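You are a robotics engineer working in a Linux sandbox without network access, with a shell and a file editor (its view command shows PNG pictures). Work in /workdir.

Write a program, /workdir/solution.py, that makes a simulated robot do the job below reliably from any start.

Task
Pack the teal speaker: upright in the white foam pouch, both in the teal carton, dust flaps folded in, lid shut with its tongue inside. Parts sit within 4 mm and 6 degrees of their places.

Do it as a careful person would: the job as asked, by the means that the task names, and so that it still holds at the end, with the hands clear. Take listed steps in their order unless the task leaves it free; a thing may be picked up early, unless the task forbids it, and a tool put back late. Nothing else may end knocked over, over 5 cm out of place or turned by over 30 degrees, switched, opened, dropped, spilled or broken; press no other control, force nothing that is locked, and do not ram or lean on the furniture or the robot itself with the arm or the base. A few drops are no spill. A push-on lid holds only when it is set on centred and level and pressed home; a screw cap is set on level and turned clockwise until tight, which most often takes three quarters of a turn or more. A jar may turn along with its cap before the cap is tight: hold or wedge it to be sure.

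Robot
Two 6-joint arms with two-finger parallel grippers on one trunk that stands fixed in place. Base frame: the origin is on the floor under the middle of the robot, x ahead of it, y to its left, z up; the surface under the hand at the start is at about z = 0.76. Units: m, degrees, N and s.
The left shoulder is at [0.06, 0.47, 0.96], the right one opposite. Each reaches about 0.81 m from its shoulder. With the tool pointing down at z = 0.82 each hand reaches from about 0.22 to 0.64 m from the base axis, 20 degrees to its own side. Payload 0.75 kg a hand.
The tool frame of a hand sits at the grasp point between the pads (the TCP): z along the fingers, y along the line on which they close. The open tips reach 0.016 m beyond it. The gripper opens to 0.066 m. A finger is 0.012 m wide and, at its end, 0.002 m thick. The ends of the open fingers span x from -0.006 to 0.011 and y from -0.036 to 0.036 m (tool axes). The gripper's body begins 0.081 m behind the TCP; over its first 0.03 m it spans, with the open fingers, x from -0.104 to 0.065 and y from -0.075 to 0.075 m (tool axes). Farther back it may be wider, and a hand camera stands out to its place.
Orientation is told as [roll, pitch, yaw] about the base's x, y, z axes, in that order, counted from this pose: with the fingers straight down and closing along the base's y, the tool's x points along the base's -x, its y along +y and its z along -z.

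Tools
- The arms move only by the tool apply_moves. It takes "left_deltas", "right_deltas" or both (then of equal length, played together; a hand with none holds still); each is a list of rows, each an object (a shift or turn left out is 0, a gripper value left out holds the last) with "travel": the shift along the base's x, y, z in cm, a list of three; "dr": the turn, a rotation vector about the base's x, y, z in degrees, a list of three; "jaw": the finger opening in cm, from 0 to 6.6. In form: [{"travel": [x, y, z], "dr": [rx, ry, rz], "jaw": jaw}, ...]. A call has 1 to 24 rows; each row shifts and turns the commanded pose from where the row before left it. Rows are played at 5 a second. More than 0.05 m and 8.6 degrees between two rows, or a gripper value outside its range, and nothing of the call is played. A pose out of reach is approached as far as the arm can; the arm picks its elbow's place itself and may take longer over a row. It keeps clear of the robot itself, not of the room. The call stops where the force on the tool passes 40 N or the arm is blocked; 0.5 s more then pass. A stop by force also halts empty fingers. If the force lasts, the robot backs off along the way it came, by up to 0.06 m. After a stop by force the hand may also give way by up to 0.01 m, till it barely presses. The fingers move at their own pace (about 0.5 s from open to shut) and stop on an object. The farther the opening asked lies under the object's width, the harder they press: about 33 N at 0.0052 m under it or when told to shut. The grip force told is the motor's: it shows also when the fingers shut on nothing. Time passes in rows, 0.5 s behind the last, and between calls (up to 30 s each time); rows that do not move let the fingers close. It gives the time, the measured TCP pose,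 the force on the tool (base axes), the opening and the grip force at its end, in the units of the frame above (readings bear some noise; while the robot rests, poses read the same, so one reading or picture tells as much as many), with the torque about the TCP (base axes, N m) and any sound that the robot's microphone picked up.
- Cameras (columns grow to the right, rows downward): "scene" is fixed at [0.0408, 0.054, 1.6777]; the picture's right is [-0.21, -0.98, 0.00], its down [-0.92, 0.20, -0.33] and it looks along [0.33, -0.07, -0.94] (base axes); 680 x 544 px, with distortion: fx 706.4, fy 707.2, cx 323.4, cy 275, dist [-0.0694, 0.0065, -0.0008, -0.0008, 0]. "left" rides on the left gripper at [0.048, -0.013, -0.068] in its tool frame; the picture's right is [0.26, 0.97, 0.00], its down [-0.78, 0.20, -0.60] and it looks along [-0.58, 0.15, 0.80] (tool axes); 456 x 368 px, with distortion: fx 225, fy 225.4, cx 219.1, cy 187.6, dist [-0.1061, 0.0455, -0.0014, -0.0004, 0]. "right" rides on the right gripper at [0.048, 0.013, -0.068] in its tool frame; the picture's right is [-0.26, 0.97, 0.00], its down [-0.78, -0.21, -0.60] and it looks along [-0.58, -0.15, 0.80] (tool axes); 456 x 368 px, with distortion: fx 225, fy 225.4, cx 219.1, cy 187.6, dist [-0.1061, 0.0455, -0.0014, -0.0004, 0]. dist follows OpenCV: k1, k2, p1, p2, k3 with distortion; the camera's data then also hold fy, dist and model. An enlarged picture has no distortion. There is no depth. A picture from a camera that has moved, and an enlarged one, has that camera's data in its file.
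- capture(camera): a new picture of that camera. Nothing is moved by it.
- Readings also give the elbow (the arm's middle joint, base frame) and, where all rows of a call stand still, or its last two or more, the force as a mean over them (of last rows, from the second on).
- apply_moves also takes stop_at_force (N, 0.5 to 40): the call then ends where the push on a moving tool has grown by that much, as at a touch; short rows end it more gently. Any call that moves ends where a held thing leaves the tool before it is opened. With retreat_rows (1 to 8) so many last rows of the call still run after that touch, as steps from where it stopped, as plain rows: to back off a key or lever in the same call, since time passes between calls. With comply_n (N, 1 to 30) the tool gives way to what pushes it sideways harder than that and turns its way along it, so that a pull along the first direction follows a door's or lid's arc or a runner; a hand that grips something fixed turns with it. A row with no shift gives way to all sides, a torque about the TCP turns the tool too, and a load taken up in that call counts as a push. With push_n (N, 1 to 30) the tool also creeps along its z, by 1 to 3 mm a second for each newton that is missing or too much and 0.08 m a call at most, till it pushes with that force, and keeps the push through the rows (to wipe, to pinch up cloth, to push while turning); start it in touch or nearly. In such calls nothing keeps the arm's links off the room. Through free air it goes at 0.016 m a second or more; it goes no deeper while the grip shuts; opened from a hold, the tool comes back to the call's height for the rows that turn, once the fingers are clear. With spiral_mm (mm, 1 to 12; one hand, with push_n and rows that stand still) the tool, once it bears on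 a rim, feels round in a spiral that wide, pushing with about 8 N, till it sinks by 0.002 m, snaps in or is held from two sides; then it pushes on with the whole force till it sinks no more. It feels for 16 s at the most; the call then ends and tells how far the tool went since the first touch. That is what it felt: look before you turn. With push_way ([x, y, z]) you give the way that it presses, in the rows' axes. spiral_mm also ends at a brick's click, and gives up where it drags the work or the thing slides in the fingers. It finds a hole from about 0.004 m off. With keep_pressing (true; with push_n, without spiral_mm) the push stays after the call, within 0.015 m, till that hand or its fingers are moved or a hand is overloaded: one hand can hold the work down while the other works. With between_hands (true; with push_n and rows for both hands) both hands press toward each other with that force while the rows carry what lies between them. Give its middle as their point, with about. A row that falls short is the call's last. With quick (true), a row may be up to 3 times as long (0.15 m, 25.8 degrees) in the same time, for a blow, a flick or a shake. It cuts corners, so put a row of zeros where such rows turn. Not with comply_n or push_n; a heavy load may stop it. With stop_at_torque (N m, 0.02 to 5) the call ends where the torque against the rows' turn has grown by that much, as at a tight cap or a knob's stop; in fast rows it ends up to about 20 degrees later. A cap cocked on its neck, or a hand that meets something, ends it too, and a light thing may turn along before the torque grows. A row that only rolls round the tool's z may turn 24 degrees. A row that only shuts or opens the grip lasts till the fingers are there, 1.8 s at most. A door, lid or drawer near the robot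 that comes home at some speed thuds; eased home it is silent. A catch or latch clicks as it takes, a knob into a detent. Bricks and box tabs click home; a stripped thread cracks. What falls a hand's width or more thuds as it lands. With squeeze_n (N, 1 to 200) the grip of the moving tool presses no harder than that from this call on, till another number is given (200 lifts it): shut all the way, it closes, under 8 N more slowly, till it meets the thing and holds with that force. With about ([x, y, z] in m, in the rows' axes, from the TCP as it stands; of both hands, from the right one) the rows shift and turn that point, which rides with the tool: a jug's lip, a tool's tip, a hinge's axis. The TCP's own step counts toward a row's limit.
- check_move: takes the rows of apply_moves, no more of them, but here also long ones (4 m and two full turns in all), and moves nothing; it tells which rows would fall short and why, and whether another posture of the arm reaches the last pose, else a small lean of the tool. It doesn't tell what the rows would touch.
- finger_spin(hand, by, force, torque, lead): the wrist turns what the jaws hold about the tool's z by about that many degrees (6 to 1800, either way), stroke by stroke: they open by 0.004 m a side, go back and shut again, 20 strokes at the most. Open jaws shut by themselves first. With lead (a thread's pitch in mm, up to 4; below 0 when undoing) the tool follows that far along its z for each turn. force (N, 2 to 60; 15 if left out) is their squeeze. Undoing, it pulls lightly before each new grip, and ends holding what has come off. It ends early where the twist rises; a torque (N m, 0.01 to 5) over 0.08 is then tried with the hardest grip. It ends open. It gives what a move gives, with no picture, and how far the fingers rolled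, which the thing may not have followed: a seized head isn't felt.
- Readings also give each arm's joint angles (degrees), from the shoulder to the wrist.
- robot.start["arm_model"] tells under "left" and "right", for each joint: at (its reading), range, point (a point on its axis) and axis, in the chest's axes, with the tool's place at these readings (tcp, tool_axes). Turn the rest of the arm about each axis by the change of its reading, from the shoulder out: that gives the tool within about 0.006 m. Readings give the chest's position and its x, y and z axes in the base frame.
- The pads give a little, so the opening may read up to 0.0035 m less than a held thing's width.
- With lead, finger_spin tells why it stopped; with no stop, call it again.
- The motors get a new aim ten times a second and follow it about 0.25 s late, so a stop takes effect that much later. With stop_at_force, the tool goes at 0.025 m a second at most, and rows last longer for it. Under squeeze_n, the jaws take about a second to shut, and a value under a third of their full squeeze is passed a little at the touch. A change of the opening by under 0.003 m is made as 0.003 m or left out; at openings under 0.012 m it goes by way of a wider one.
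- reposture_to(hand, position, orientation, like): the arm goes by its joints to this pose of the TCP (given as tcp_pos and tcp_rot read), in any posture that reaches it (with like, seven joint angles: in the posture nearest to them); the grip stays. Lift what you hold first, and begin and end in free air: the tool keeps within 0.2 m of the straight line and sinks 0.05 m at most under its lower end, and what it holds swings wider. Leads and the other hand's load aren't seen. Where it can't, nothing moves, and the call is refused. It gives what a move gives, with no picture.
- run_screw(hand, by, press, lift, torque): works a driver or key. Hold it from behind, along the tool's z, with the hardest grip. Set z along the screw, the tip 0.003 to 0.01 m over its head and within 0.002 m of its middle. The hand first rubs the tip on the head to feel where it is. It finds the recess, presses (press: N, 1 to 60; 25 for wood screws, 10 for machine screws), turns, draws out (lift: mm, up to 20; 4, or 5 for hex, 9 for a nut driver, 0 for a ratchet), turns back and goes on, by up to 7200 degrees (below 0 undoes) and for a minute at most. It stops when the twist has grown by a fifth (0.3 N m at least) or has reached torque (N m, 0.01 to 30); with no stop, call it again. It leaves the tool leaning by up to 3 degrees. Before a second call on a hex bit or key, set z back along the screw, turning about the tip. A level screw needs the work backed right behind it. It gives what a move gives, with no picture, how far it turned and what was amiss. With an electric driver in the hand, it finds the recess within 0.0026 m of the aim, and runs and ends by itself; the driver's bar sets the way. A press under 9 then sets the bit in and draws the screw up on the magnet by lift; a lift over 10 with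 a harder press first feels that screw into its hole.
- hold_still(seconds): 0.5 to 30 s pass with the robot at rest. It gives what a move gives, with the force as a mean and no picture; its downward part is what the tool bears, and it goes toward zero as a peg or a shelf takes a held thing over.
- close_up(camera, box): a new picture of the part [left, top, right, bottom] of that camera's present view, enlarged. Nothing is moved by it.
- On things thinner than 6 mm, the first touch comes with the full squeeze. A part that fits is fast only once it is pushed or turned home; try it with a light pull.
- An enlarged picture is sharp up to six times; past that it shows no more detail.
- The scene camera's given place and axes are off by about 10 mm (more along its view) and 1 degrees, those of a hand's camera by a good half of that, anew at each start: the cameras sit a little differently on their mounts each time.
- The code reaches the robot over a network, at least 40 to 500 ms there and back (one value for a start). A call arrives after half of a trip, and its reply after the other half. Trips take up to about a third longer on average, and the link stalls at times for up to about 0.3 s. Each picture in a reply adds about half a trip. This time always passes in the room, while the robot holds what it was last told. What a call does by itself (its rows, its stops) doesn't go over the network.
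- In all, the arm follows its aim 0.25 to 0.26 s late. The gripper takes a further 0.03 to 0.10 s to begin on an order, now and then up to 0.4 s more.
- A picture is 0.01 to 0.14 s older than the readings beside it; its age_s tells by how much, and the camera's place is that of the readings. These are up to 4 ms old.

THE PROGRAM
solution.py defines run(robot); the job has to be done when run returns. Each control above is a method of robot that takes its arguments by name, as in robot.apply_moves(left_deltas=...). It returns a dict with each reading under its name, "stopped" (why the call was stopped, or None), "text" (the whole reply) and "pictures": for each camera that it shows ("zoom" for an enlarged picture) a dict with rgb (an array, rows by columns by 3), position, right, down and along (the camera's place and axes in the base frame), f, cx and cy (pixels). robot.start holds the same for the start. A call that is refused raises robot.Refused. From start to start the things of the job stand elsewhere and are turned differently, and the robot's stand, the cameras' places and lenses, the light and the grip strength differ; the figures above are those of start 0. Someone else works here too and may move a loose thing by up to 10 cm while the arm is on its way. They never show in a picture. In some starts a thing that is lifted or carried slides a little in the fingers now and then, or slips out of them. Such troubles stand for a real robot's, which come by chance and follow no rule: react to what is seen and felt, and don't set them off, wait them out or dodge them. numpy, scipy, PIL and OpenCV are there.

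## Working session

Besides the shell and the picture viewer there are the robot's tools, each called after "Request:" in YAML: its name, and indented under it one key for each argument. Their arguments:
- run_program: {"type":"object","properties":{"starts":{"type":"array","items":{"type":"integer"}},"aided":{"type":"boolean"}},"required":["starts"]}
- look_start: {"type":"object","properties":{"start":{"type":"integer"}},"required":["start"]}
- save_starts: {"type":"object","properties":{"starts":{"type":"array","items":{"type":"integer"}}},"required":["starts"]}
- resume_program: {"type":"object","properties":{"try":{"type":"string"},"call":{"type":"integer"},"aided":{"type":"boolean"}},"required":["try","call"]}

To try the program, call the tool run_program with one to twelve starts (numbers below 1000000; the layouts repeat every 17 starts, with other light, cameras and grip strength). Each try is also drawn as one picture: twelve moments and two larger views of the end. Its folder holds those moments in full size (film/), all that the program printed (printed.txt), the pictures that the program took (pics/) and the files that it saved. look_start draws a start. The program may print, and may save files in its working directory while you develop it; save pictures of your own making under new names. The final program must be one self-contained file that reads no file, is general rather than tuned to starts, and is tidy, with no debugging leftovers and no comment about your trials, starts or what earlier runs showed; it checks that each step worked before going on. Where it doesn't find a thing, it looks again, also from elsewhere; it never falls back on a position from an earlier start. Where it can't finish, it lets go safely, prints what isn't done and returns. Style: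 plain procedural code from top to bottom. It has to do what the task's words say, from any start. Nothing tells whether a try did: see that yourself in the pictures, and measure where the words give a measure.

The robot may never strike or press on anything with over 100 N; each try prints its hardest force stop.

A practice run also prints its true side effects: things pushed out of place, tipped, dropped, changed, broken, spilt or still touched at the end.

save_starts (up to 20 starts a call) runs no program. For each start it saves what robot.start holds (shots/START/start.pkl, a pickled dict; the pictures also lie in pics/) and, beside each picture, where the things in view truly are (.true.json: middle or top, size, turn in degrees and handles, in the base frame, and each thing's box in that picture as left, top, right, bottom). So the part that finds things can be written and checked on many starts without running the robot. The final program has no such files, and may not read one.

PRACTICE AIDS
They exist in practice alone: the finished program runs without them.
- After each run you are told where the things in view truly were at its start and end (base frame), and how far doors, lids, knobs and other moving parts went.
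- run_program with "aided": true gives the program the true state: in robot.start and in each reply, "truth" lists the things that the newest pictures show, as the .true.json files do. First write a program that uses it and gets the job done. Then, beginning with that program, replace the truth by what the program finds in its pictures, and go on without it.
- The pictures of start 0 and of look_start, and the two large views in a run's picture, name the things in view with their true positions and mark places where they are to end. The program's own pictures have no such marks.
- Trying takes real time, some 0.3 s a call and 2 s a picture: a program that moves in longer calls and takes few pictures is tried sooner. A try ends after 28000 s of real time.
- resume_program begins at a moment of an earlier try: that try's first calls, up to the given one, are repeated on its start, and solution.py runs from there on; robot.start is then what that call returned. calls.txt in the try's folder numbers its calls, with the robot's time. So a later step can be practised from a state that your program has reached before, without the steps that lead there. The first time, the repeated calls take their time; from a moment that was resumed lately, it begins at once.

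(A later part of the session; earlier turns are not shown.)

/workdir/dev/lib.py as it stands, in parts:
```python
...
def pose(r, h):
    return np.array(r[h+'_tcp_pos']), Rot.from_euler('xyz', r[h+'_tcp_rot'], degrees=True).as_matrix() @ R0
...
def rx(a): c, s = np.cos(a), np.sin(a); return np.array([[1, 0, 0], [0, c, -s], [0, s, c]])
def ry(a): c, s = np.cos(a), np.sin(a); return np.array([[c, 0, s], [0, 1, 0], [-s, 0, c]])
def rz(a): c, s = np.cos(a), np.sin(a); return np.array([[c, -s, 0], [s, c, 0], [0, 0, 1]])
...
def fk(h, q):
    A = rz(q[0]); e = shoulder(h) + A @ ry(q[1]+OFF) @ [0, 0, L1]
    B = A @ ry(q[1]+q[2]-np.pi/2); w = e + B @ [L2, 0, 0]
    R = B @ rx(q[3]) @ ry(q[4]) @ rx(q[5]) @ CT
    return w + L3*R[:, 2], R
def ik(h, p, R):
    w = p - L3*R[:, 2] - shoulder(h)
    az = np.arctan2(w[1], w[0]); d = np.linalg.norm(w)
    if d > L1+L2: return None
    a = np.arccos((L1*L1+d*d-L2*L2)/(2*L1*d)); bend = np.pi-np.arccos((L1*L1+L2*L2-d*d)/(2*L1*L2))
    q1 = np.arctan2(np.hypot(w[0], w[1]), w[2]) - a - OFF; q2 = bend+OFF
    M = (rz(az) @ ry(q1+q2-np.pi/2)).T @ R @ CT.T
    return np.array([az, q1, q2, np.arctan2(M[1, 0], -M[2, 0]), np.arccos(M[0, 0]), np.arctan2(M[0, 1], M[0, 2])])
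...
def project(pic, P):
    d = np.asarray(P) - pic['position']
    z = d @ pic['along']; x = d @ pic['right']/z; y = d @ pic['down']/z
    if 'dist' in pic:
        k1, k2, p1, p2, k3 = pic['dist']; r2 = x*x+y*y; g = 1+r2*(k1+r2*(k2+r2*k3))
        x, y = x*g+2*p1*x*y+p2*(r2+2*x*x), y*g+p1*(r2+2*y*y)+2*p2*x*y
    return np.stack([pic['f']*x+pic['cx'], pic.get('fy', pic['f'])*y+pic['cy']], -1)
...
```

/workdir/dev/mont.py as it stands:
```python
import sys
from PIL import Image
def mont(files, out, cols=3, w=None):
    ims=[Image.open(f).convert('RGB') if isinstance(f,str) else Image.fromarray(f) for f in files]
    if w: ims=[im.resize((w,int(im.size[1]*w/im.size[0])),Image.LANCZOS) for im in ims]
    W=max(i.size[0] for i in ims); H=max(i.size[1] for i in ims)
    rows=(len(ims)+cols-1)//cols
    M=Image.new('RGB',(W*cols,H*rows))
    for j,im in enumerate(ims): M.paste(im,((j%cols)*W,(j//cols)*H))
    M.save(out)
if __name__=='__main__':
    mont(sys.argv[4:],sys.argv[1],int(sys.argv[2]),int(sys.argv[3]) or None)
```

View /tmp/a.png

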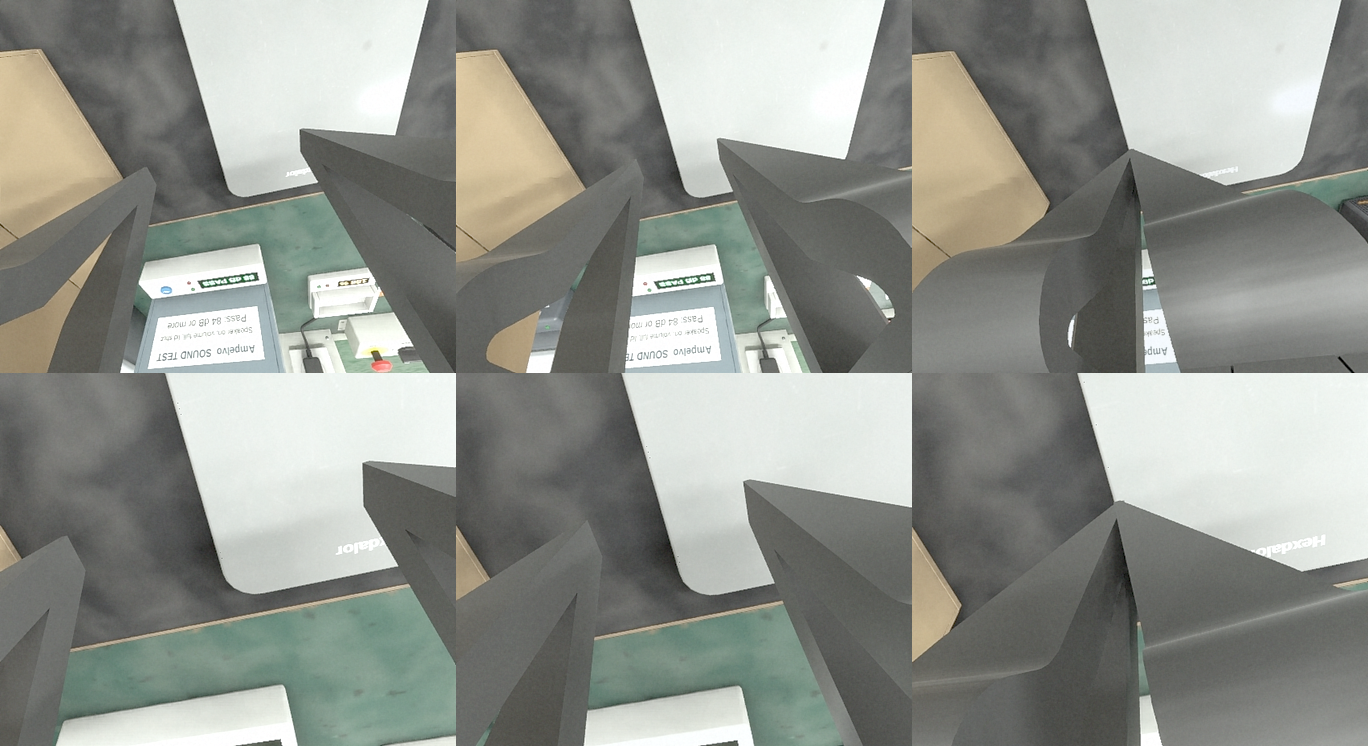

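View /tmp/b.png

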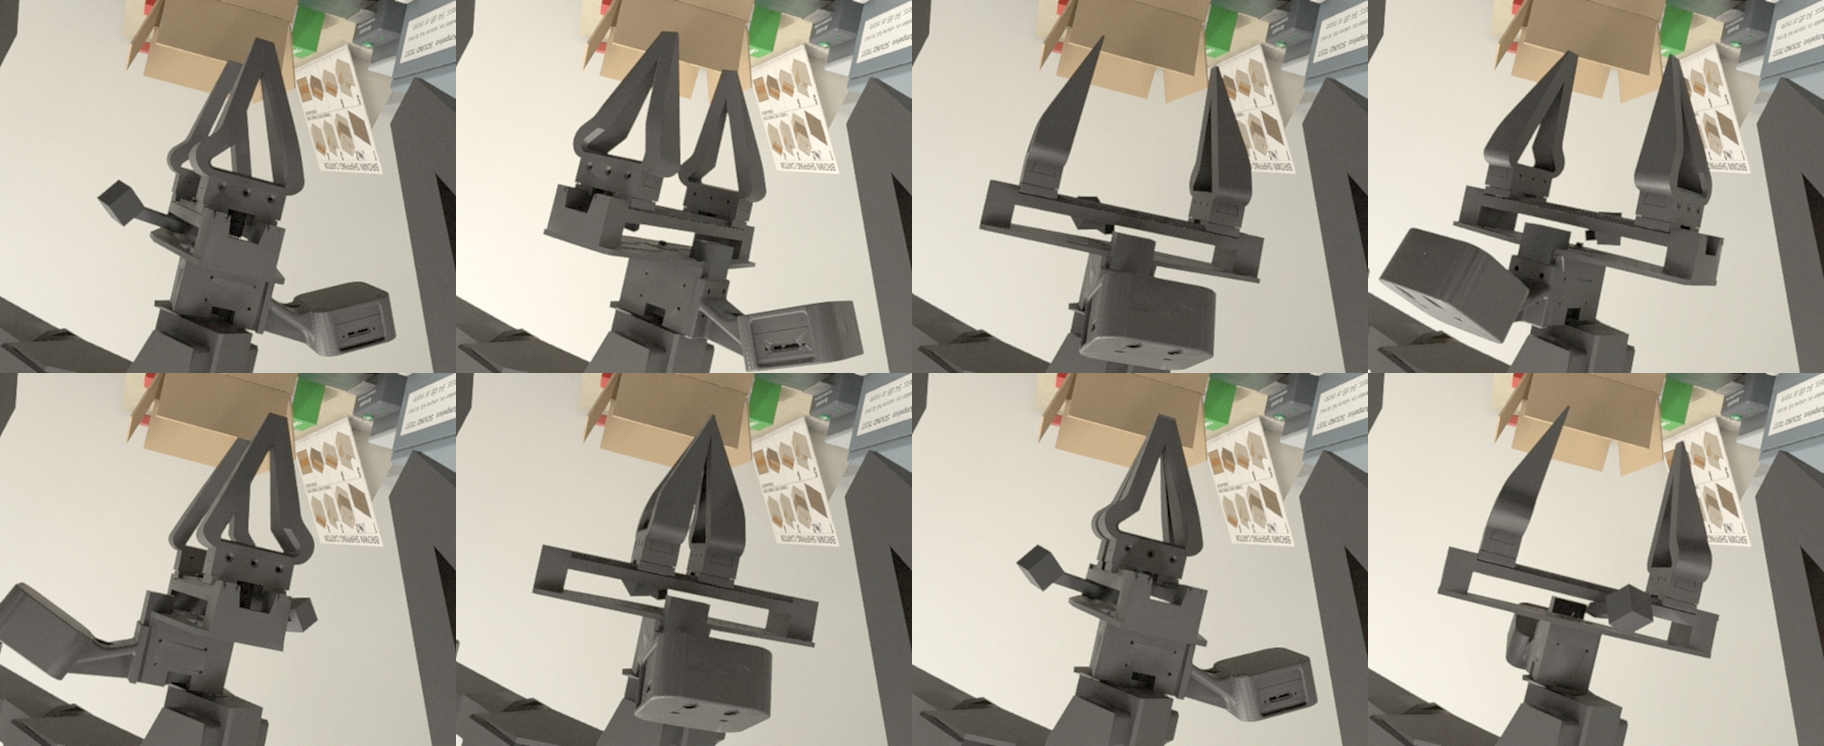

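```bash
cd /workdir; cat > dev/vis.py <<'EOF'
import numpy as np, cv2
from scipy.spatial.transform import Rotation as Rot
from lib import rx, ry, rz, project
NONE, DARK, SHADE, WHITE, TEAL = range(5)

def frame(R=np.eye(3), p=(0, 0, 0)):
    T = np.eye(4); T[:3, :3] = R; T[:3, 3] = p
    return T
def apply(T, P): return np.asarray(P) @ T[:3, :3].T + T[:3, 3]
inv = np.linalg.inv
def rotvec(v): return Rot.from_rotvec(v).as_matrix()
def unit(v): return v/np.linalg.norm(v, axis=-1, keepdims=True)

def loft(loops, colours, T=np.eye(4)):
    n, m = len(loops[0]), len(loops)
    tri = [(0, i+1, i) for i in range(1, n-1)]; col = [colours[0]]*(n-2)
    for k in range(m-1):
        for i in range(n):
            a, b = k*n+i, k*n+(i+1) % n
            tri += [(a, b, b+n), (a, b+n, a+n)]; col += [colours[k+1]]*2
    o = (m-1)*n
    tri += [(o, o+i, o+i+1) for i in range(1, n-1)]; col += [colours[-1]]*(n-2)
    V, F = apply(T, np.concatenate(loops)), np.array(tri)
    if np.linalg.det(V[F]).sum() < 0: F = F[:, ::-1]
    sides = {}
    for f, t in enumerate(F):
        for i in range(3): sides.setdefault(tuple(sorted((t[i], t[i-1]))), []).append(f)
    return dict(V=V, F=F, C=np.array(col), E=np.array([k+tuple(v) for k, v in sides.items()]))
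def join(parts):
    nv = np.cumsum([0]+[len(p['V']) for p in parts]); nf = np.cumsum([0]+[len(p['F']) for p in parts])
    return dict(V=np.concatenate([p['V'] for p in parts]), C=np.concatenate([p['C'] for p in parts]),
                F=np.concatenate([p['F']+a for p, a in zip(parts, nv)]),
                E=np.concatenate([p['E']+[a, a, b, b] for p, a, b in zip(parts, nv, nf)]))
def moved(mesh, T): return dict(mesh, V=apply(T, mesh['V']))
def ring(a, b, r, z, n=4):
    t = np.linspace(0, np.pi/2, n)
    return np.array([[sx*(a-r)+r*np.cos(u+k*np.pi/2), sy*(b-r)+r*np.sin(u+k*np.pi/2), z]
                     for k, (sx, sy) in enumerate([(1, 1), (-1, 1), (-1, -1), (1, -1)]) for u in t])
def slab(outline, z0, z1, colours, T=np.eye(4)):
    return loft([[(x, y, z) for x, y in outline] for z in (z0, z1)], colours, T)
def rect(x0, x1, y0, y1): return [(x0, y0), (x1, y0), (x1, y1), (x0, y1)]

PP = dict(a=50.0, b=31.0, h=90.0, r=8.0, w=3.0, ri=5.0)
def pouch(P=PP):
    a, b, h, r, w, ri = (P[k]/1000 for k in PP)
    return loft([ring(a, b, r, 0), ring(a, b, r, h), ring(a-w, b-w, ri, h), ring(a-w, b-w, ri, w)], [WHITE, WHITE, WHITE, SHADE, SHADE])
SP = dict(a=43.5, b=25.0, h=85.0, r=6.0, ga=38.0, g0=5.0, g1=80.0, gr=4.0, gy=27.0, kx=-12.0, kr=10.0, kh=96.0, qx=18.0, qa=6.5, qb=5.0, qh=87.0, side=1000)
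def speaker(P=SP):
    a, b, h, r, ga, g0, g1, gr, gy, kx, kr, kh, qx, qa, qb, qh, side = (P[k]/1000 for k in SP)
    t = np.linspace(0.12, np.pi/2, 4)
    levels = [(r-r*np.sin(u), r-r*np.cos(u)) for u in t]; levels += [(i, h-z) for i, z in levels[::-1]]
    body = loft([ring(a-i, b-i, r-i, z) for i, z in levels], [TEAL]*9)
    grille = loft([ring(ga, (g1-g0)/2, gr, y, 3) for y in (b-0.002, gy)], [DARK]*3, frame(rx(-side*np.pi/2), [0, 0, (g0+g1)/2]))
    circle = [(kx+kr*np.cos(u), kr*np.sin(u)) for u in np.arange(16)*np.pi/8]
    return join([body, grille, slab(circle, h, kh, [DARK]*3), slab(rect(qx-qa, qx+qa, -qb, qb), h, qh, [DARK]*3)])
CP = dict(a=56.5, b=35.0, h=117.0, w=1.5, band=22.0, fx=55.5, fz=116.0, fl=33.0, f0=-33.0, f1=32.0, f2=-24.0, f3=32.0, ly=-34.0, lz=118.0, la=56.0, ll=66.7, ta=53.0, tb=47.0, tm=8.0, tl=15.0)
def carton(P=CP, ang=(132, 132, 140.1, 100)):
    a, b, h, w, band, fx, fz, fl, f0, f1, f2, f3, ly, lz, la, ll, ta, tb, tm, tl = (P[k]/1000 for k in CP)
    ang = np.radians(ang); up = rx(np.pi/2)
    parts = [slab(rect(-a, a, -b, b), 0, w, [DARK, DARK, SHADE]),
             slab(rect(-a, a, 0, h), b-w, b, [SHADE, DARK, WHITE], frame(up)),
             slab(rect(-a, a, 0, h-band), b-w, b, [SHADE, DARK, WHITE], frame(rz(np.pi) @ up)),
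             slab(rect(-a, a, h-band, h), b-w, b, [SHADE, DARK, TEAL], frame(rz(np.pi) @ up))]
    for s, angle in zip((1, -1), ang):
        parts.append(slab(rect(-b, b, 0, fz), a-w, a+1e-5, [SHADE, TEAL, TEAL], frame(rz(s*np.pi/2) @ up)))
        parts.append(slab([(0, f0), (-s*fl, f2), (-s*fl, f3), (0, f1)], -w/2, w/2, [WHITE, DARK, WHITE], frame(ry(s*angle), [s*fx, 0, fz])))
    lid = frame(rx(ang[2]), [0, ly, lz])
    parts.append(slab(rect(-la, la, 0, ll), -w/2, w/2, [WHITE, DARK, WHITE], lid))
    parts.append(slab([(-ta, 0), (ta, 0), (ta, tm), (tb, tl), (-tb, tl), (-ta, tm)], -w/2, w/2, [WHITE, DARK, WHITE], lid @ frame(rx(-ang[3]), [0, ll, 0])))
    return join(parts)
FP = dict(z0=16.0, x0=-3.5, x1=7.0, y0=0.0, t0=1.0, z1=-38.0, u0=-19.0, u1=21.0, y1=1.5, t1=19.0)
def fingers(gap, P=FP):
    z0, x0, x1, y0, t0, z1, u0, u1, y1, t1 = (P[k]/1000 for k in FP)
    return join([loft([[(x, s*(gap/2+y), z) for x, y in rect(*r)] for z, r in ((z0, (x0, x1, y0, t0)), (z1, (u0, u1, y1, t1)), (-0.06, (-0.026, 0.027, 0.002, 0.02)))], [DARK]*4) for s in (1, -1)])

def first_hit(mesh, rays):
    A = mesh['V'][mesh['F']]; vol = np.linalg.det(A); front = vol < 0
    A = A[front]; rays = rays.astype(np.float32)
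    s = [rays @ np.cross(A[:, i], A[:, i-1]).T.astype(np.float32) for i in range(3)]
    near = np.where((s[0] >= 0) & (s[1] >= 0) & (s[2] >= 0), (s[0]+s[1]+s[2])/-vol[front], 0)
    k = near.argmax(1); best = near[np.arange(len(k)), k]
    return 1/np.maximum(best, 1e-6), np.where(best > 0, mesh['C'][front][k], NONE)

def camera(pic):
    x = unit(pic['right']); z = unit(pic['along']-x*(x @ pic['along']))
    return frame(np.stack([x, np.cross(z, x), z], 1), pic['position'])
def pixels(pic, P):
    z = np.maximum(P[..., 2], 1e-3); x, y = P[..., 0]/z, P[..., 1]/z
    if 'dist' in pic:
        k1, k2, p1, p2, k3 = pic['dist']; r2 = np.minimum(x*x+y*y, 3); g = 1+r2*(k1+r2*(k2+r2*k3))
        x, y = x*g+2*p1*x*y+p2*(r2+2*x*x), y*g+p1*(r2+2*y*y)+2*p2*x*y
    return np.stack([pic['f']*x+pic['cx'], pic.get('fy', pic['f'])*y+pic['cy']], -1)

def edges(mesh, T, others=(), step=0.003, gap=0.0006):
    """Visible edge points of a mesh at pose T (camera frame)."""
    m = moved(mesh, T); V, E, C = m['V'], m['E'], m['C']
    front = np.linalg.det(V[m['F']]) < 0
    f1, f2 = front[E[:, 2]], front[E[:, 3]]
    ids = np.flatnonzero((f1 != f2) | (f1 & f2 & (C[E[:, 2]] != C[E[:, 3]])))
    A, B = V[E[ids, 0]], V[E[ids, 1]]
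    length = np.linalg.norm(B-A, axis=1)
    seen = np.linalg.norm(np.cross(unit(A+B), B-A), axis=1)
    n = np.round(seen/step+0.15).astype(int)
    k = np.repeat(np.arange(len(ids)), n); u = (np.concatenate([np.arange(i) for i in n])+0.5)/n[k]
    P = A[k]+u[:, None]*(B-A)[k]; N = unit(np.cross(P, (B-A)[k]))
    world = join([m, *others]); rays = np.concatenate([P+gap*N, P-gap*N, P])
    depth, colour = first_hit(world, rays)
    depth, (ca, cb, _) = depth.reshape(3, -1), colour.reshape(3, -1)
    ok = (ca != cb) & (depth[2] > 1-0.0015/np.linalg.norm(P, axis=1)) & (P[:, 2] > 0.02)
    ok &= depth[:2].min(0) > 1-0.008/np.linalg.norm(P, axis=1)
    N = np.where((ca > cb)[:, None], N, -N)
    return dict(P=apply(inv(T), P[ok]), N=N[ok] @ T[:3, :3], hi=np.maximum(ca, cb)[ok], lo=np.minimum(ca, cb)[ok], id=ids[k][ok], u=u[ok])

def channels(pic):
    if 'ch' not in pic:
        rgb = cv2.GaussianBlur(pic['rgb'].astype(np.float32), (0, 0), 0.8)/255
        r, g, b = rgb.transpose(2, 0, 1)
        pic['ch'] = np.stack([rgb.min(2), np.clip(np.minimum(g, b)-r, 0, 1)*1.6, np.log(rgb.mean(2)+0.1)], -1)
    return pic['ch']
def sample(img, uv):
    uv = uv.astype(np.float32)
    return cv2.remap(img, uv[..., 0], uv[..., 1], cv2.INTER_LINEAR, borderMode=cv2.BORDER_REPLICATE)
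def screen(pic, T, e):
    P = apply(T, e['P']); uv = pixels(pic, P)
    t = unit(pixels(pic, P+1e-4*np.cross(unit(P), e['N'] @ T[:3, :3].T))-uv)
    n = np.stack([t[:, 1], -t[:, 0]], 1)
    return P, uv, n
def measure(pic, T, e, reach):
    """Offset in pixels of the picture's edge from each model edge point."""
    P, uv, n = screen(pic, T, e)
    H, W = pic['rgb'].shape[:2]
    s = np.arange(-int(reach)-3, int(reach)+4.)
    t = np.stack([-n[:, 1], n[:, 0]], 1)
    prof = sum(sample(channels(pic), uv[:, None]+s[None, :, None]*n[:, None]+k*t[:, None]) for k in (-1.5, 0, 1.5))/3
    kind = np.where(e['hi'] == TEAL, 1, np.where(e['hi'] == DARK, 2, 0))
    prof = prof[np.arange(len(P)), :, kind]
    g = prof[:, 2:]-prof[:, :-2]; g = np.where((kind == 2)[:, None], np.abs(g), g); s = s[1:-1]
    peak = (g[:, 1:-1] >= g[:, 2:]) & (g[:, 1:-1] >= g[:, :-2])
    j = (peak*np.minimum(g[:, 1:-1], 0.25)*np.exp(-0.7*(s[1:-1]/reach)**2)).argmax(1)+1
    a, b, c = (g[np.arange(len(P)), j+k] for k in (-1, 0, 1))
    d = s[j]+np.clip(0.5*(a-c)/np.minimum(a-2*b+c, -1e-6), -0.5, 0.5)
    inside = (uv > 4).all(1) & (uv < [W-5, H-5]).all(1)
    w = np.clip((b-0.015)/0.08, 0, 1)*inside*peak.any(1)*np.where((e['hi'] == WHITE) & (e['lo'] == SHADE), 0.5, 1)
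    return P, uv, n, d, w, inside

def fit(pic, mesh, T, others=(), reaches=(0.008, 0.005, 0.003, 0.002, 0.0012, 0.001), spos=0.03, srot=0.1, pivot=(0, 0, 0.05), use=None):
    """Pose of the mesh in the camera frame."""
    x = np.zeros(6); T0 = T
    prior = np.diag(1/np.r_[np.ones(3)*spos, np.ones(3)*srot]**2)
    scale = pic['f']/np.linalg.norm(apply(T, pivot))
    at = lambda x: T0 @ frame(p=np.add(pivot, x[:3])) @ frame(rotvec(x[3:])) @ frame(p=np.negative(pivot))
    for reach in reaches:
        e = edges(mesh, T, others); px = max(reach*scale, 2.5)
        if use: e = {k: v[use(e)] for k, v in e.items()}
        if len(e['P']) < 10: return T, 0, None
        P, uv, n, d, w, inside = measure(pic, T, e, px)
        goal = uv+d[:, None]*n
        res = lambda x: ((pixels(pic, apply(at(x), e['P']))-goal)*n).sum(1)
        for c in (1.0, 0.7, 0.5, 0.35):
            r = res(x); J = np.stack([(res(x+1e-5*v)-r)/1e-5 for v in np.eye(6)], 1)
            W = w/(1+(r/(c*px*0.6))**2)**2/(0.3*px)**2/4
            Hs = J.T @ (J*W[:, None])+prior
            x = x-np.linalg.solve(Hs, J.T @ (W*r)+prior @ x)
        T = at(x)
    r = res(x); good = (np.abs(r) < max(1.5, 0.0007*scale)) & (w > 0.2)
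    return T, good.sum()/max(inside.sum(), 20), dict(e=e, goal=goal, n=n, w=w, r=r, good=good, cov=inv(Hs), inside=inside)

def shift_search(pic, mesh, T, others=(), span=0.04, yaws=(0,), d=0.003):
    best = []
    ch = channels(pic); scale = pic['f']/np.linalg.norm(T[:3, 3])
    ch = cv2.GaussianBlur(np.clip((ch[..., :2]-[0.3, 0.1])/[0.35, 0.35], 0, 1).astype(np.float32), (0, 0), max(1, 0.0015*scale))
    g = np.arange(-span, span+1e-6, d)
    S = np.stack([*np.meshgrid(g, g), np.zeros((len(g), len(g)))], -1).reshape(-1, 3)
    for yaw in yaws:
        U = T @ frame(rz(yaw)); e = edges(mesh, U, others, step=0.007)
        P, uv, n = screen(pic, U, e)
        uv = pixels(pic, P[None]+(S @ T[:3, :3].T)[:, None])
        v = sample(ch, uv+n*0.002*scale)-sample(ch, uv-n*0.002*scale)
        sc = np.where(e['hi'] == TEAL, v[..., 1], v[..., 0]).mean(1)
        k = sc.argmax(); best.append((sc[k], T @ frame(rz(yaw), S[k])))
    return sorted(best, key=lambda b: -b[0])

def draw(pic, T, e, info=None, z=1):
    img = cv2.resize(pic['rgb'], None, fx=z, fy=z, interpolation=cv2.INTER_CUBIC)
    uv = pixels(pic, apply(T, e['P']))
    for i, p in enumerate(uv):
        c = (255, 0, 0) if info is None or not info['good'][i] else (0, 0, 255) if e['hi'][i] != DARK else (255, 255, 0)
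        if np.abs(p).max() < 3000: cv2.circle(img, tuple(np.round(((p+0.5)*z-0.5)*16).astype(int)), 20, c, -1, cv2.LINE_AA, 4)
    return img
EOF
cat > dev/t1.py <<'EOF'
import sys, time; sys.path.insert(0,'/workdir/dev')
from lib import *
from vis import *
from mont import mont
L=pickle.load(open('/workdir/runs/004_start3/log.pkl','rb')); TT=L.pop()
M={'white foam pouch':pouch(),'teal speaker':speaker(),'teal carton':carton()}
ims=[]
for i in (1,2,3,4,5,20,21,22,30,31,32,33):
    e=L[i]; n=e['obj']; t=TT[n]; pic=e['pic']; C=camera(pic); t0=time.time()
    T=inv(C)@frame(rz(np.radians(t['yaw'])),[*t['centre'][:2],0.76])
    oth=[] if e['cam']=='scene' else [moved(fingers(0.066),inv(C)@frame(*pose(e['read'],e['cam'])[::-1]))]
    sc,T=shift_search(pic,M[n],T,oth,yaws=np.radians([-4,0,4]+([176,180,184] if 'speak' in n else [])))[0]
    T,q,info=fit(pic,M[n],T,oth)
    W=C@T
    print(i,n,round(sc,2),round(q,2),np.round(W[:3,3]-[*t['centre'][:2],0.76],4),np.round(Rot.from_matrix(W[:3,:3]).as_euler('xyz',degrees=True)-[0,0,t['yaw']],1),round(time.time()-t0,2))
    ims.append(draw(pic,T,info['e'],info))
mont(ims,'/tmp/a.png',4,456)
EOF
python3 dev/t1.py
```

```text
1 teal carton 0.32 0.58 [-0.0081 -0.0078  0.0131] [-0.  -0.7 -0.7] 0.14
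2 white foam pouch 0.33 0.63 [-0.0102 -0.0067  0.0155] [-0.8  0.1 -0.6] 0.06
3 teal speaker 0.65 0.7 [-0.006  -0.0051  0.0038] [-0.3 -0.5 -0.1] 0.07
4 white foam pouch 0.23 0.99 [ 0.0075 -0.0055 -0.0048] [ 1.   1.8 -0.5] 0.04
5 white foam pouch 0.13 0.8 [-0.0002 -0.0038 -0.0042] [ 2.2  2.3 -0.6] 0.04
20 teal speaker 0.46 0.84 [ 0.0109 -0.0029 -0.0063] [-2.5 -0.1 -0.2] 0.05
21 teal speaker 0.37 0.55 [-0.0048 -0.0032 -0.0069] [0.1 1.1 0.6] 0.06
22 teal speaker 0.57 0.88 [ 0.0073 -0.004  -0.0085] [-0.7  1.2 -0.4] 0.05
30 teal carton 0.23 0.69 [-0.0014 -0.0036  0.0034] [-1.6 -1.6 -3.4] 0.1
31 teal carton 0.14 0.61 [-0.0092 -0.0135  0.0042] [-3.6  0.8 -4.4] 0.07
32 teal carton 0.16 0.42 [-0.0052 -0.0151  0.0034] [-1.6 -0.4 -3.2] 0.07
33 teal carton 0.16 0.53 [ 0.0056 -0.0019  0.0027] [-2.9 -1.9 -2.7] 0.06
```

View /tmp/a.png

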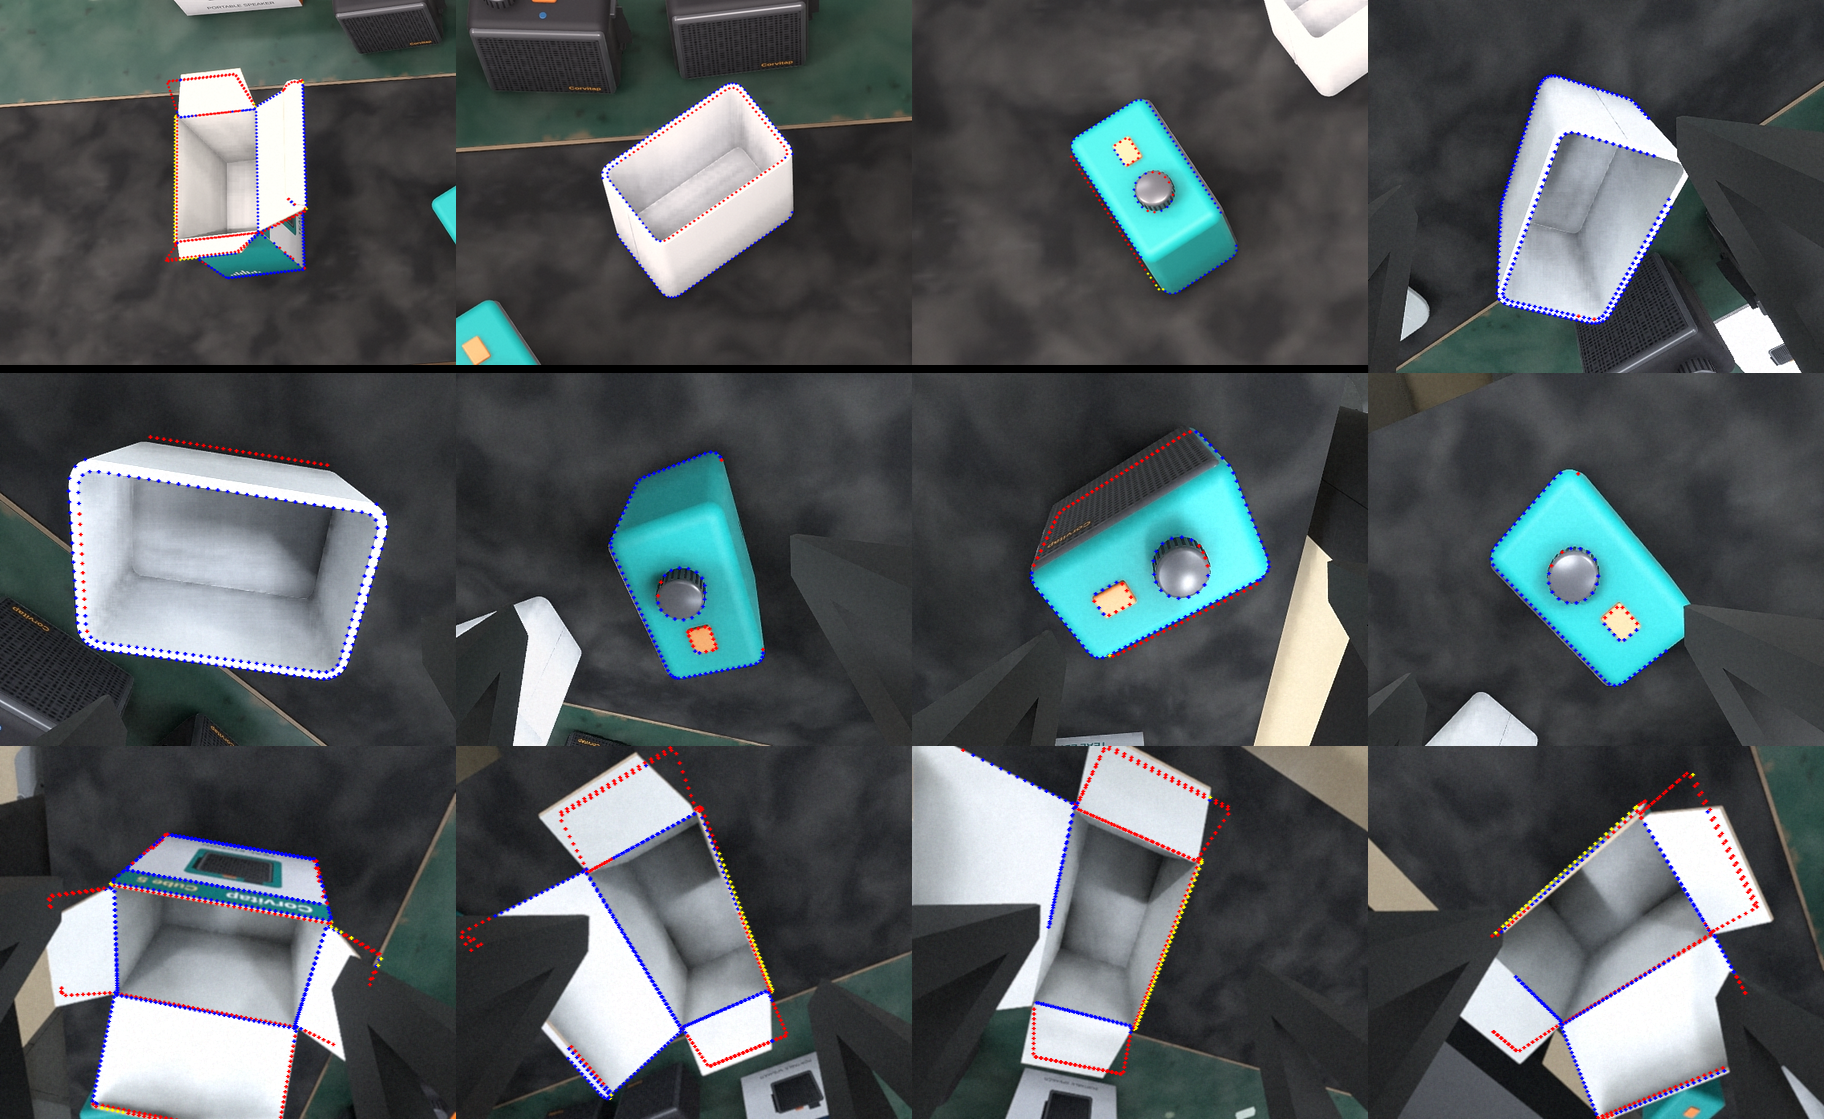

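```bash
cd /workdir; cat > dev/ba.py <<'EOF'
import sys, time; sys.path.insert(0,'/workdir/dev')
from lib import *
from vis import *
from mont import mont
def bundle(views, build, P, free, reaches, sig=3.0, use=None, spos=0.03, srot=0.1, pivot=(0,0,0.05)):
    """views: dict(pic,T,oth[,arg])"""
    P0=dict(P); P=dict(P); k=len(free)
    for reach in reaches:
        H=np.eye(k)/sig**2; g=np.array([P[f]-P0[f] for f in free])/sig**2; back=[]; qs=[]; cache={}
        for v in views:
            a=v.get('arg')
            if a not in cache: cache[a]=[build(P,a)]+[build(dict(P,**{f:P[f]+0.01}),a) for f in free]
            ms=cache[a]; m=ms[0]; pic=v['pic']; T=v['T']; e=edges(m,T,v['oth'])
            if use: e={kk:x[use(e)] for kk,x in e.items()}
            scale=pic['f']/np.linalg.norm(apply(T,pivot)); px=max(reach*scale,2.5)
            Pc,uv,n,d,w,inside=measure(pic,T,e,px); goal=uv+d[:,None]*n
            pts=lambda m:m['V'][m['E'][e['id'],0]]*(1-e['u'][:,None])+m['V'][m['E'][e['id'],1]]*e['u'][:,None]
            res=lambda m,T:((pixels(pic,apply(T,pts(m)))-goal)*n).sum(1)
            at=lambda x,T=T:T@frame(rotvec(x[3:]),x[:3])
            r=res(m,T); Js=np.stack([(res(mm,T)-r)/0.01 for mm in ms[1:]],1); Jp=np.stack([(res(m,at(1e-5*x))-r)/1e-5 for x in np.eye(6)],1)
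            W=w/(1+(r/(px*0.45))**2)**2/4
            A=Jp.T@(Jp*W[:,None])+np.diag([1/spos**2]*3+[1/srot**2]*3); B=Jp.T@(Js*W[:,None]); gp=Jp.T@(W*r)
            if 'T0' in v:
                D=inv(v['T0'])@T; gp=gp+np.r_[D[:3,3]/spos**2,Rot.from_matrix(D[:3,:3]).as_rotvec()/srot**2]
            H+=Js.T@(Js*W[:,None])-B.T@np.linalg.solve(A,B); g+=Js.T@(W*r)-B.T@np.linalg.solve(A,gp); back.append((A,B,gp,at))
            v['info']=dict(e=e,good=(np.abs(r)<1.2)&(w>0.2)); qs.append(v['info']['good'].sum()/max(inside.sum(),1))
        ds=-np.linalg.solve(H,g)
        for f,x in zip(free,ds): P[f]+=x
        for v,(A,B,gp,at) in zip(views,back): v['T']=at(-np.linalg.solve(A,gp+B@ds))
    sd=np.sqrt(np.diag(inv(H)))
    print('q',np.round([np.min(qs),np.mean(qs)],2),' '.join(f'{f}={P[f]:.2f}({s:.2f})' for f,s in zip(free,sd)))
    return P
if __name__=='__main__':
    L=pickle.load(open('/workdir/runs/004_start3/log.pkl','rb')); TT=L.pop()
    SP['side']=-1000; CP.update(fl=38,f0=-33,f1=33,f2=-31,f3=22)
    B={'white foam pouch':(lambda P,a:pouch(P),PP,'a h r w ri'),'teal speaker':(lambda P,a:speaker(P),SP,'b h r ga g0 g1 gy kx kr kh qx qa qb qh'),'teal carton':(lambda P,a:carton(P),CP,'a b h w band fl f0 f1 f2 f3 la ta tb tm tl')}
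    ims=[]; out={}
    for n,(build,P,free) in B.items():
        views=[]
        for e in L[1:]:
            if e['obj']!=n: continue
            t=TT[n]; pic=e['pic']; C=camera(pic); m=build(P,0)
            T=inv(C)@frame(rz(np.radians(t['yaw'])),[*t['centre'][:2],0.76])
            oth=[] if e['cam']=='scene' else [moved(fingers(0.066),inv(C)@frame(*pose(e['read'],e['cam'])[::-1]))]
            sc,T=shift_search(pic,m,T,oth,yaws=np.radians([-4,0,4]))[0]
            T,q,info=fit(pic,m,T,oth); T,q,info=fit(pic,m,T,oth); views.append(dict(pic=pic,T=T,oth=oth,e=e))
        P=bundle(views,build,P,free.split(),[0.005]*3+[0.003]*4+[0.0015]*4+[0.001]*4)
        ims+=[draw(v['pic'],v['T'],v['info']['e'],v['info']) for v in (views[1:3] if 'carton' not in n else views[1:5])]
        out[n]=(P,[(v['e']['cam'],v['e']['read'],camera(v['pic']),v['T'],v['info']['good'].mean()) for v in views],TT[n])
    pickle.dump(out,open('/tmp/ba.pkl','wb'))
    mont(ims,'/tmp/a.png',4,456)
EOF
python3 dev/ba.py
```

```text
q [0.76 0.88] a=50.44(0.07) h=89.91(1.13) r=7.67(0.21) w=3.09(0.06) ri=4.66(0.33)
q [0.94 0.97] b=25.21(0.09) h=85.10(1.01) r=6.27(0.33) ga=39.14(0.32) g0=4.13(1.78) g1=79.67(1.07) gy=26.81(0.22) kx=-12.10(0.18) kr=10.38(0.11) kh=95.17(1.17) qx=17.58(0.21) qa=7.78(0.17) qb=5.84(0.13) qh=86.67(1.17)
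q [0.62 0.84] a=55.50(0.07) b=35.52(0.10) h=117.23(0.22) w=0.05(0.04) band=21.17(0.22) fl=38.82(0.12) f0=-33.38(0.17) f1=34.18(0.17) f2=-30.24(0.19) f3=20.03(0.16) la=57.27(0.09) ta=55.04(0.97) tb=46.99(1.84) tm=7.86(1.97) tl=16.67(0.96)
```

View /tmp/a.png

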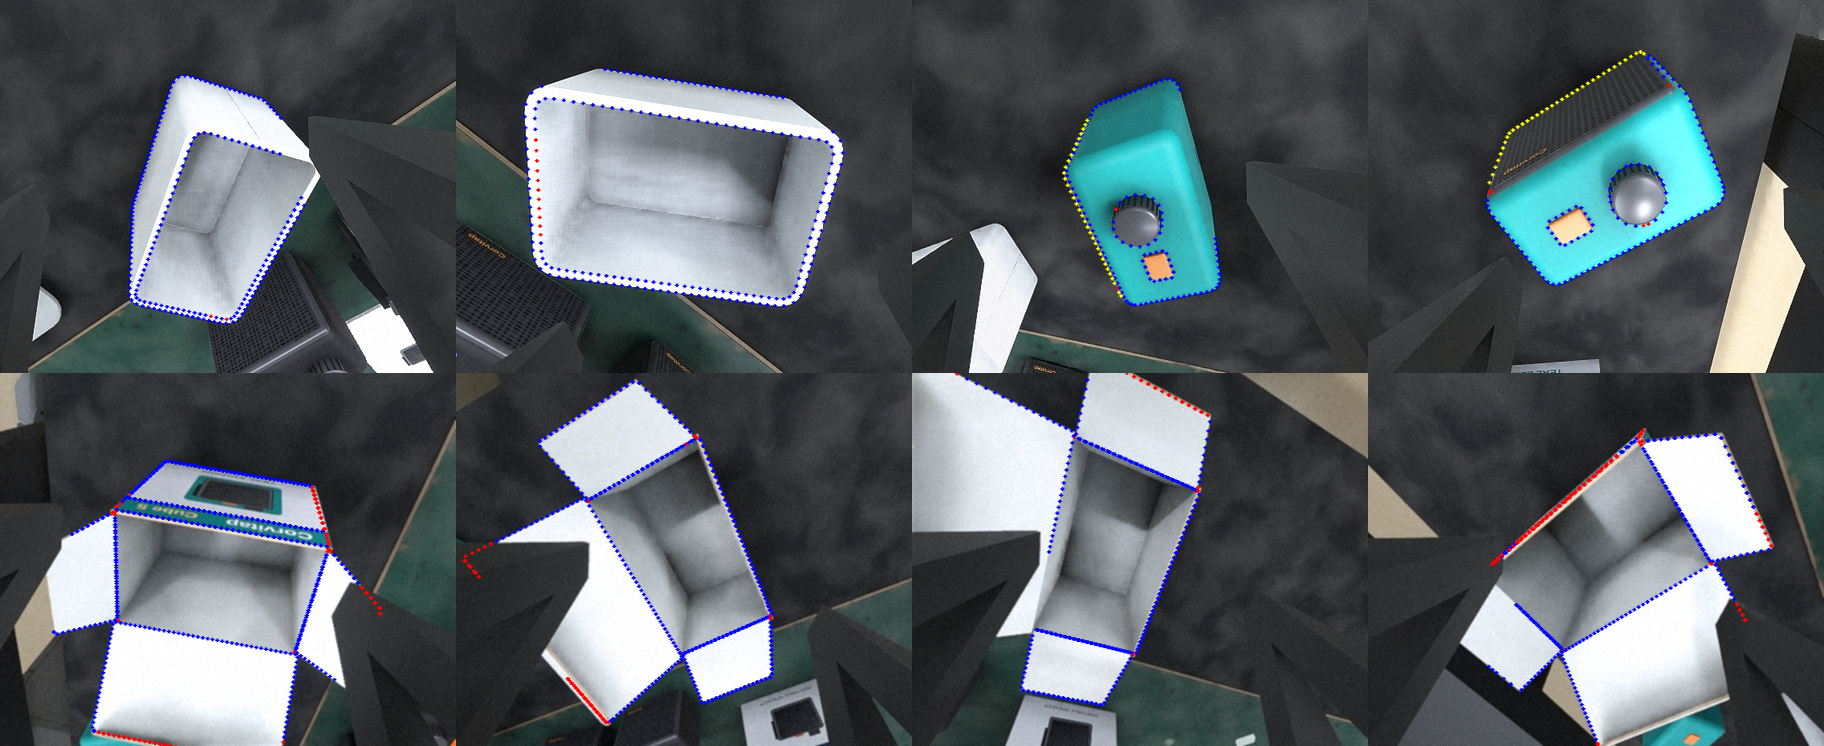

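```bash
cd /workdir; python3 - <<'EOF'
import re
s=open('dev/vis.py').read()
s=s.replace("PP = dict(a=50.0, b=31.0, h=90.0, r=8.0, w=3.0, ri=5.0)","PP = dict(a=50.4, b=31.0, h=90.0, r=7.7, w=3.1, ri=4.6)")
s=re.sub(r"SP = dict.*","SP = dict(a=43.5, b=25.2, h=85.1, r=6.2, ga=39.1, g0=4.5, g1=80.0, gr=4.0, gy=26.8, kx=-12.1, kr=10.4, kh=95.5, qx=17.6, qa=7.8, qb=5.8, qh=86.8, side=-1000)",s)
s=re.sub(r"CP = dict.*","CP = dict(a=56.5, b=35.0, h=117.0, w=1.5, band=21.2, fx=55.5, fz=116.0, fl=38.8, f0=-33.0, f1=33.5, f2=-30.0, f3=20.0, ly=-34.0, lz=118.0, la=56.5, ll=66.7, ta=54.0, tb=47.0, tm=8.0, tl=16.0)",s)
s=s.replace("[WHITE, DARK, WHITE]","[WHITE]*3").replace("[SHADE, DARK, WHITE]","[SHADE, SHADE, WHITE]").replace("[SHADE, DARK, TEAL]","[SHADE, SHADE, TEAL]")
open('dev/vis.py','w').write(s)
s=open('dev/ba.py').read()
s=s.replace("SP['side']=-1000; CP.update(fl=38,f0=-33,f1=33,f2=-31,f3=22)","").replace("'a b h w band","'a b h band")
open('dev/ba.py','w').write(s)
EOF
python3 dev/ba.py; cat > dev/kin.py <<'EOF'
import sys; sys.path.insert(0,'/workdir/dev')
from lib import *
from vis import *
from scipy.optimize import least_squares
np.set_printoptions(precision=2,suppress=True,linewidth=200)
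out=pickle.load(open('/tmp/ba.pkl','rb'))
def six(D): return np.r_[D[:3,3]*1000,Rot.from_matrix(D[:3,:3]).as_rotvec(degrees=True)]
def un(x): return frame(rotvec(np.radians(x[3:])),np.array(x[:3])/1000)
for h in ('right','left'):
    D=[]
    for k,(n,(P,vs,t)) in enumerate(out.items()):
        for cam,read,C,T,q in vs:
            if cam!=h: continue
            W=frame(rz(np.radians(t['yaw'])),[*t['centre'][:2],0.76])
            A=frame(*pose(read,h)[::-1]); D.append((k,A,inv(A)@C,T,W,ik(h,*pose(read,h))))
    for mode in ('mount','mount+q','mount+q+flex'):
        def res(x,raw=False):
            r=[]
            for k,A,X,T,W,q in D:
                qq=q+np.radians(x[6:12]) if 'q' in mode else q
                p,R=fk(h,qq); B=frame(R,p)
                if 'flex' in mode:
                    g=R.T@[0,0,-1]; B=B@un(np.r_[0,0,0,x[21:24]*g[1]+x[24:27]*g[0]])
                E=inv(W@frame(p=[0,0,.09]))@B@un(x[:6])@X@T@frame(p=[0,0,.09])
                e=six(E)-np.r_[x[12+3*k:14+3*k],0,0,0,x[14+3*k]]
                r.append(e if raw else e/[1,1,1,.3,.3,.3])
            return np.array(r) if raw else np.r_[np.ravel(r),x[:3]/20,x[3:6]/5,x[6:12]/3,x[12:21]/.4,x[21:]/10]
        s=least_squares(res,np.zeros(27),loss='soft_l1'); r=res(s.x,True)
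        print(h,mode,'rms',r.std(0),'med',np.median(np.abs(r),0),'\n   mount',s.x[:6],'dq',s.x[6:12],s.x[21:])
EOF
python3 dev/kin.py
```

```text
q [0.76 0.88] a=50.44(0.07) h=89.91(1.13) r=7.67(0.21) w=3.09(0.06) ri=4.65(0.33)
q [0.92 0.97] b=25.21(0.09) h=84.96(1.01) r=6.28(0.33) ga=39.21(0.31) g0=3.69(1.74) g1=79.68(1.06) gy=26.74(0.22) kx=-12.10(0.18) kr=10.38(0.11) kh=95.00(1.17) qx=17.58(0.21) qa=7.79(0.17) qb=5.84(0.13) qh=86.50(1.16)
q [0.84 0.91] a=56.50(0.07) b=35.45(0.11) h=116.98(0.25) band=21.23(0.29) fl=38.21(0.12) f0=-32.99(0.17) f1=33.80(0.19) f2=-29.66(0.18) f3=19.98(0.19) la=56.81(0.09) ta=54.55(0.72) tb=48.38(1.49) tm=8.00(1.63) tl=15.95(1.49)
right mount rms [0.66 0.52 1.01 1.05 0.95 0.13] med [0.34 0.4  0.52 0.55 0.85 0.09] 
   mount [ 7.06 -7.05 -5.5  -1.2  -1.44 -0.48] dq [-0.  0.  0.  0.  0. -0.] [0. 0. 0. 0. 0. 0.]
right mount+q rms [0.25 0.26 0.59 0.32 0.14 0.08] med [0.18 0.17 0.54 0.07 0.12 0.04] 
   mount [ 5.55 -5.77 -5.26 -0.46 -0.43 -0.65] dq [-0.24 -0.57  0.74  1.54 -1.1  -0.23] [0. 0. 0. 0. 0. 0.]
right mount+q+flex rms [0.26 0.24 0.59 0.3  0.15 0.07] med [0.16 0.13 0.54 0.07 0.11 0.03] 
   mount [ 5.51 -5.72 -4.25 -0.39 -0.4  -0.72] dq [-0.26 -0.62  0.61  1.57 -0.92 -0.26] [-0.95 -0.56 -0.12 -0.2   0.85  0.11]
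left mount rms [0.99 0.3  0.89 0.48 1.08 0.14] med [0.57 0.17 0.58 0.44 0.73 0.09] 
   mount [-7.79  2.41  1.17 -0.62  1.2  -3.67] dq [-0.  0. -0. -0.  0. -0.] [0. 0. 0. 0. 0. 0.]
left mount+q rms [0.36 0.31 0.41 0.14 0.17 0.1 ] med [0.18 0.13 0.27 0.11 0.13 0.05] 
   mount [-5.03  3.61  1.38  0.04 -0.15 -2.51] dq [ 0.27  0.93 -1.37  0.39  2.23 -0.84] [0. 0. 0. 0. 0. 0.]
left mount+q+flex rms [0.33 0.33 0.4  0.13 0.18 0.08] med [0.22 0.17 0.27 0.08 0.12 0.04] 
   mount [-5.02  3.62  1.61  0.04 -0.12 -2.43] dq [ 0.28  0.91 -1.38  0.36  2.22 -0.82] [ 0.45  0.06 -0.18  0.73  0.13  0.34]
```

```bash
cd /workdir; cat > dev/fing.py <<'EOF'
import sys; sys.path.insert(0,'/workdir/dev')
from ba import *
def finger_search(pic,m,T):
    g=np.arange(-0.012,0.0121,0.001); S=np.stack(np.meshgrid(g,g,g),-1).reshape(-1,3)
    e=edges(m,T,step=0.002); e={k:v[e['P'][:,2]>-0.03] for k,v in e.items()}
    P,uv,n=screen(pic,T,e); img=cv2.GaussianBlur(channels(pic)[...,2],(0,0),1.0)
    G=np.stack([cv2.Sobel(img,cv2.CV_32F,1,0),cv2.Sobel(img,cv2.CV_32F,0,1)],-1)/4
    v=sample(G,pixels(pic,P[None]+S[:,None])); a=np.abs((v*n).sum(-1)); a=a*(a/(np.linalg.norm(v,axis=-1)+1e-6))**4
    sc=np.minimum(a,0.08).mean(1); k=sc.argmax()
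    return frame(p=S[k])@T
views=[]
L=pickle.load(open('/workdir/runs/006_start0/log.pkl','rb'))
for e in L[:8]:
    pic=e['pic']; T=inv(camera(pic))@frame(*pose(e['read'],'right')[::-1]); views.append(dict(pic=pic,T0=T,oth=[],arg=e['read']['right_grip_width']))
for i in range(17):
    s=pickle.load(open(f'/workdir/shots/{i}/start.pkl','rb'))
    for h in SIDE:
        pic=s['pictures'][h]; views.append(dict(pic=pic,T0=inv(camera(pic))@frame(*pose(s,h)[::-1]),oth=[],arg=0.066))
P=dict(FP)
use=lambda e:e['P'][:,2]>-0.03
for it in range(3):
    for v in views: v['T']=finger_search(v['pic'],fingers(v['arg'],P),v['T0'])
    P=bundle(views,lambda P,a:fingers(a,P),P,'x0 x1 t0 u0 u1 y1 t1'.split(),[0.002]*3+[0.001]*4+[0.0005]*4,use=use,spos=0.02,srot=0.003,pivot=(0,0,0))
    D=np.array([np.r_[(inv(v['T'])[:3,3]-inv(v['T0'])[:3,3])*1000,Rot.from_matrix((inv(v['T0'])@v['T'])[:3,:3]).as_rotvec(degrees=True)] for v in views])
    print(D[8:].mean(0).round(2),D[8:].std(0).round(2))
print(D[:8].round(1))
mont([draw(v['pic'],v['T'],v['info']['e'],v['info']) for v in [views[i] for i in (0,1,5,7,10,11,20,41)]],'/tmp/a.png',4,456)
EOF
python3 dev/fing.py
```

```text
q [0.42 0.82] x0=-1.36(1.36) x1=8.61(1.36) t0=1.85(0.32) u0=-20.98(1.40) u1=18.72(1.37) y1=5.59(0.23) t1=27.24(0.86)
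[ 0.91  0.85 -0.83  0.01  0.   -0.01] [4.92 3.85 5.83 0.03 0.01 0.04]
q [0.57 0.85] x0=-1.32(1.36) x1=8.69(1.36) t0=1.92(0.33) u0=-21.20(1.40) u1=18.17(1.37) y1=5.72(0.22) t1=29.03(0.86)
[ 1.06  0.85 -0.66  0.02  0.   -0.02] [4.81 3.44 5.57 0.03 0.02 0.05]
q [0.64 0.85] x0=-1.44(1.36) x1=8.59(1.36) t0=1.92(0.33) u0=-21.39(1.40) u1=18.00(1.37) y1=5.75(0.22) t1=29.21(0.86)
[ 1.    0.77 -0.89  0.02  0.   -0.02] [4.91 3.52 5.55 0.03 0.02 0.05]
[[-1.5 -2.5  2.7  0.  -0.  -0. ]
 [-1.4 -2.5  2.7  0.   0.  -0. ]
 [-1.3 -1.9  2.6  0.  -0.  -0. ]
 [-1.2 -1.9  2.4  0.1 -0.  -0. ]
 [-1.1 -2.2  2.5  0.  -0.  -0. ]
 [-1.  -2.2  2.2  0.1  0.  -0. ]
 [-0.4 -2.3  1.2  0.   0.  -0. ]
 [-0.3 -2.3  1.   0.1  0.  -0. ]]
```

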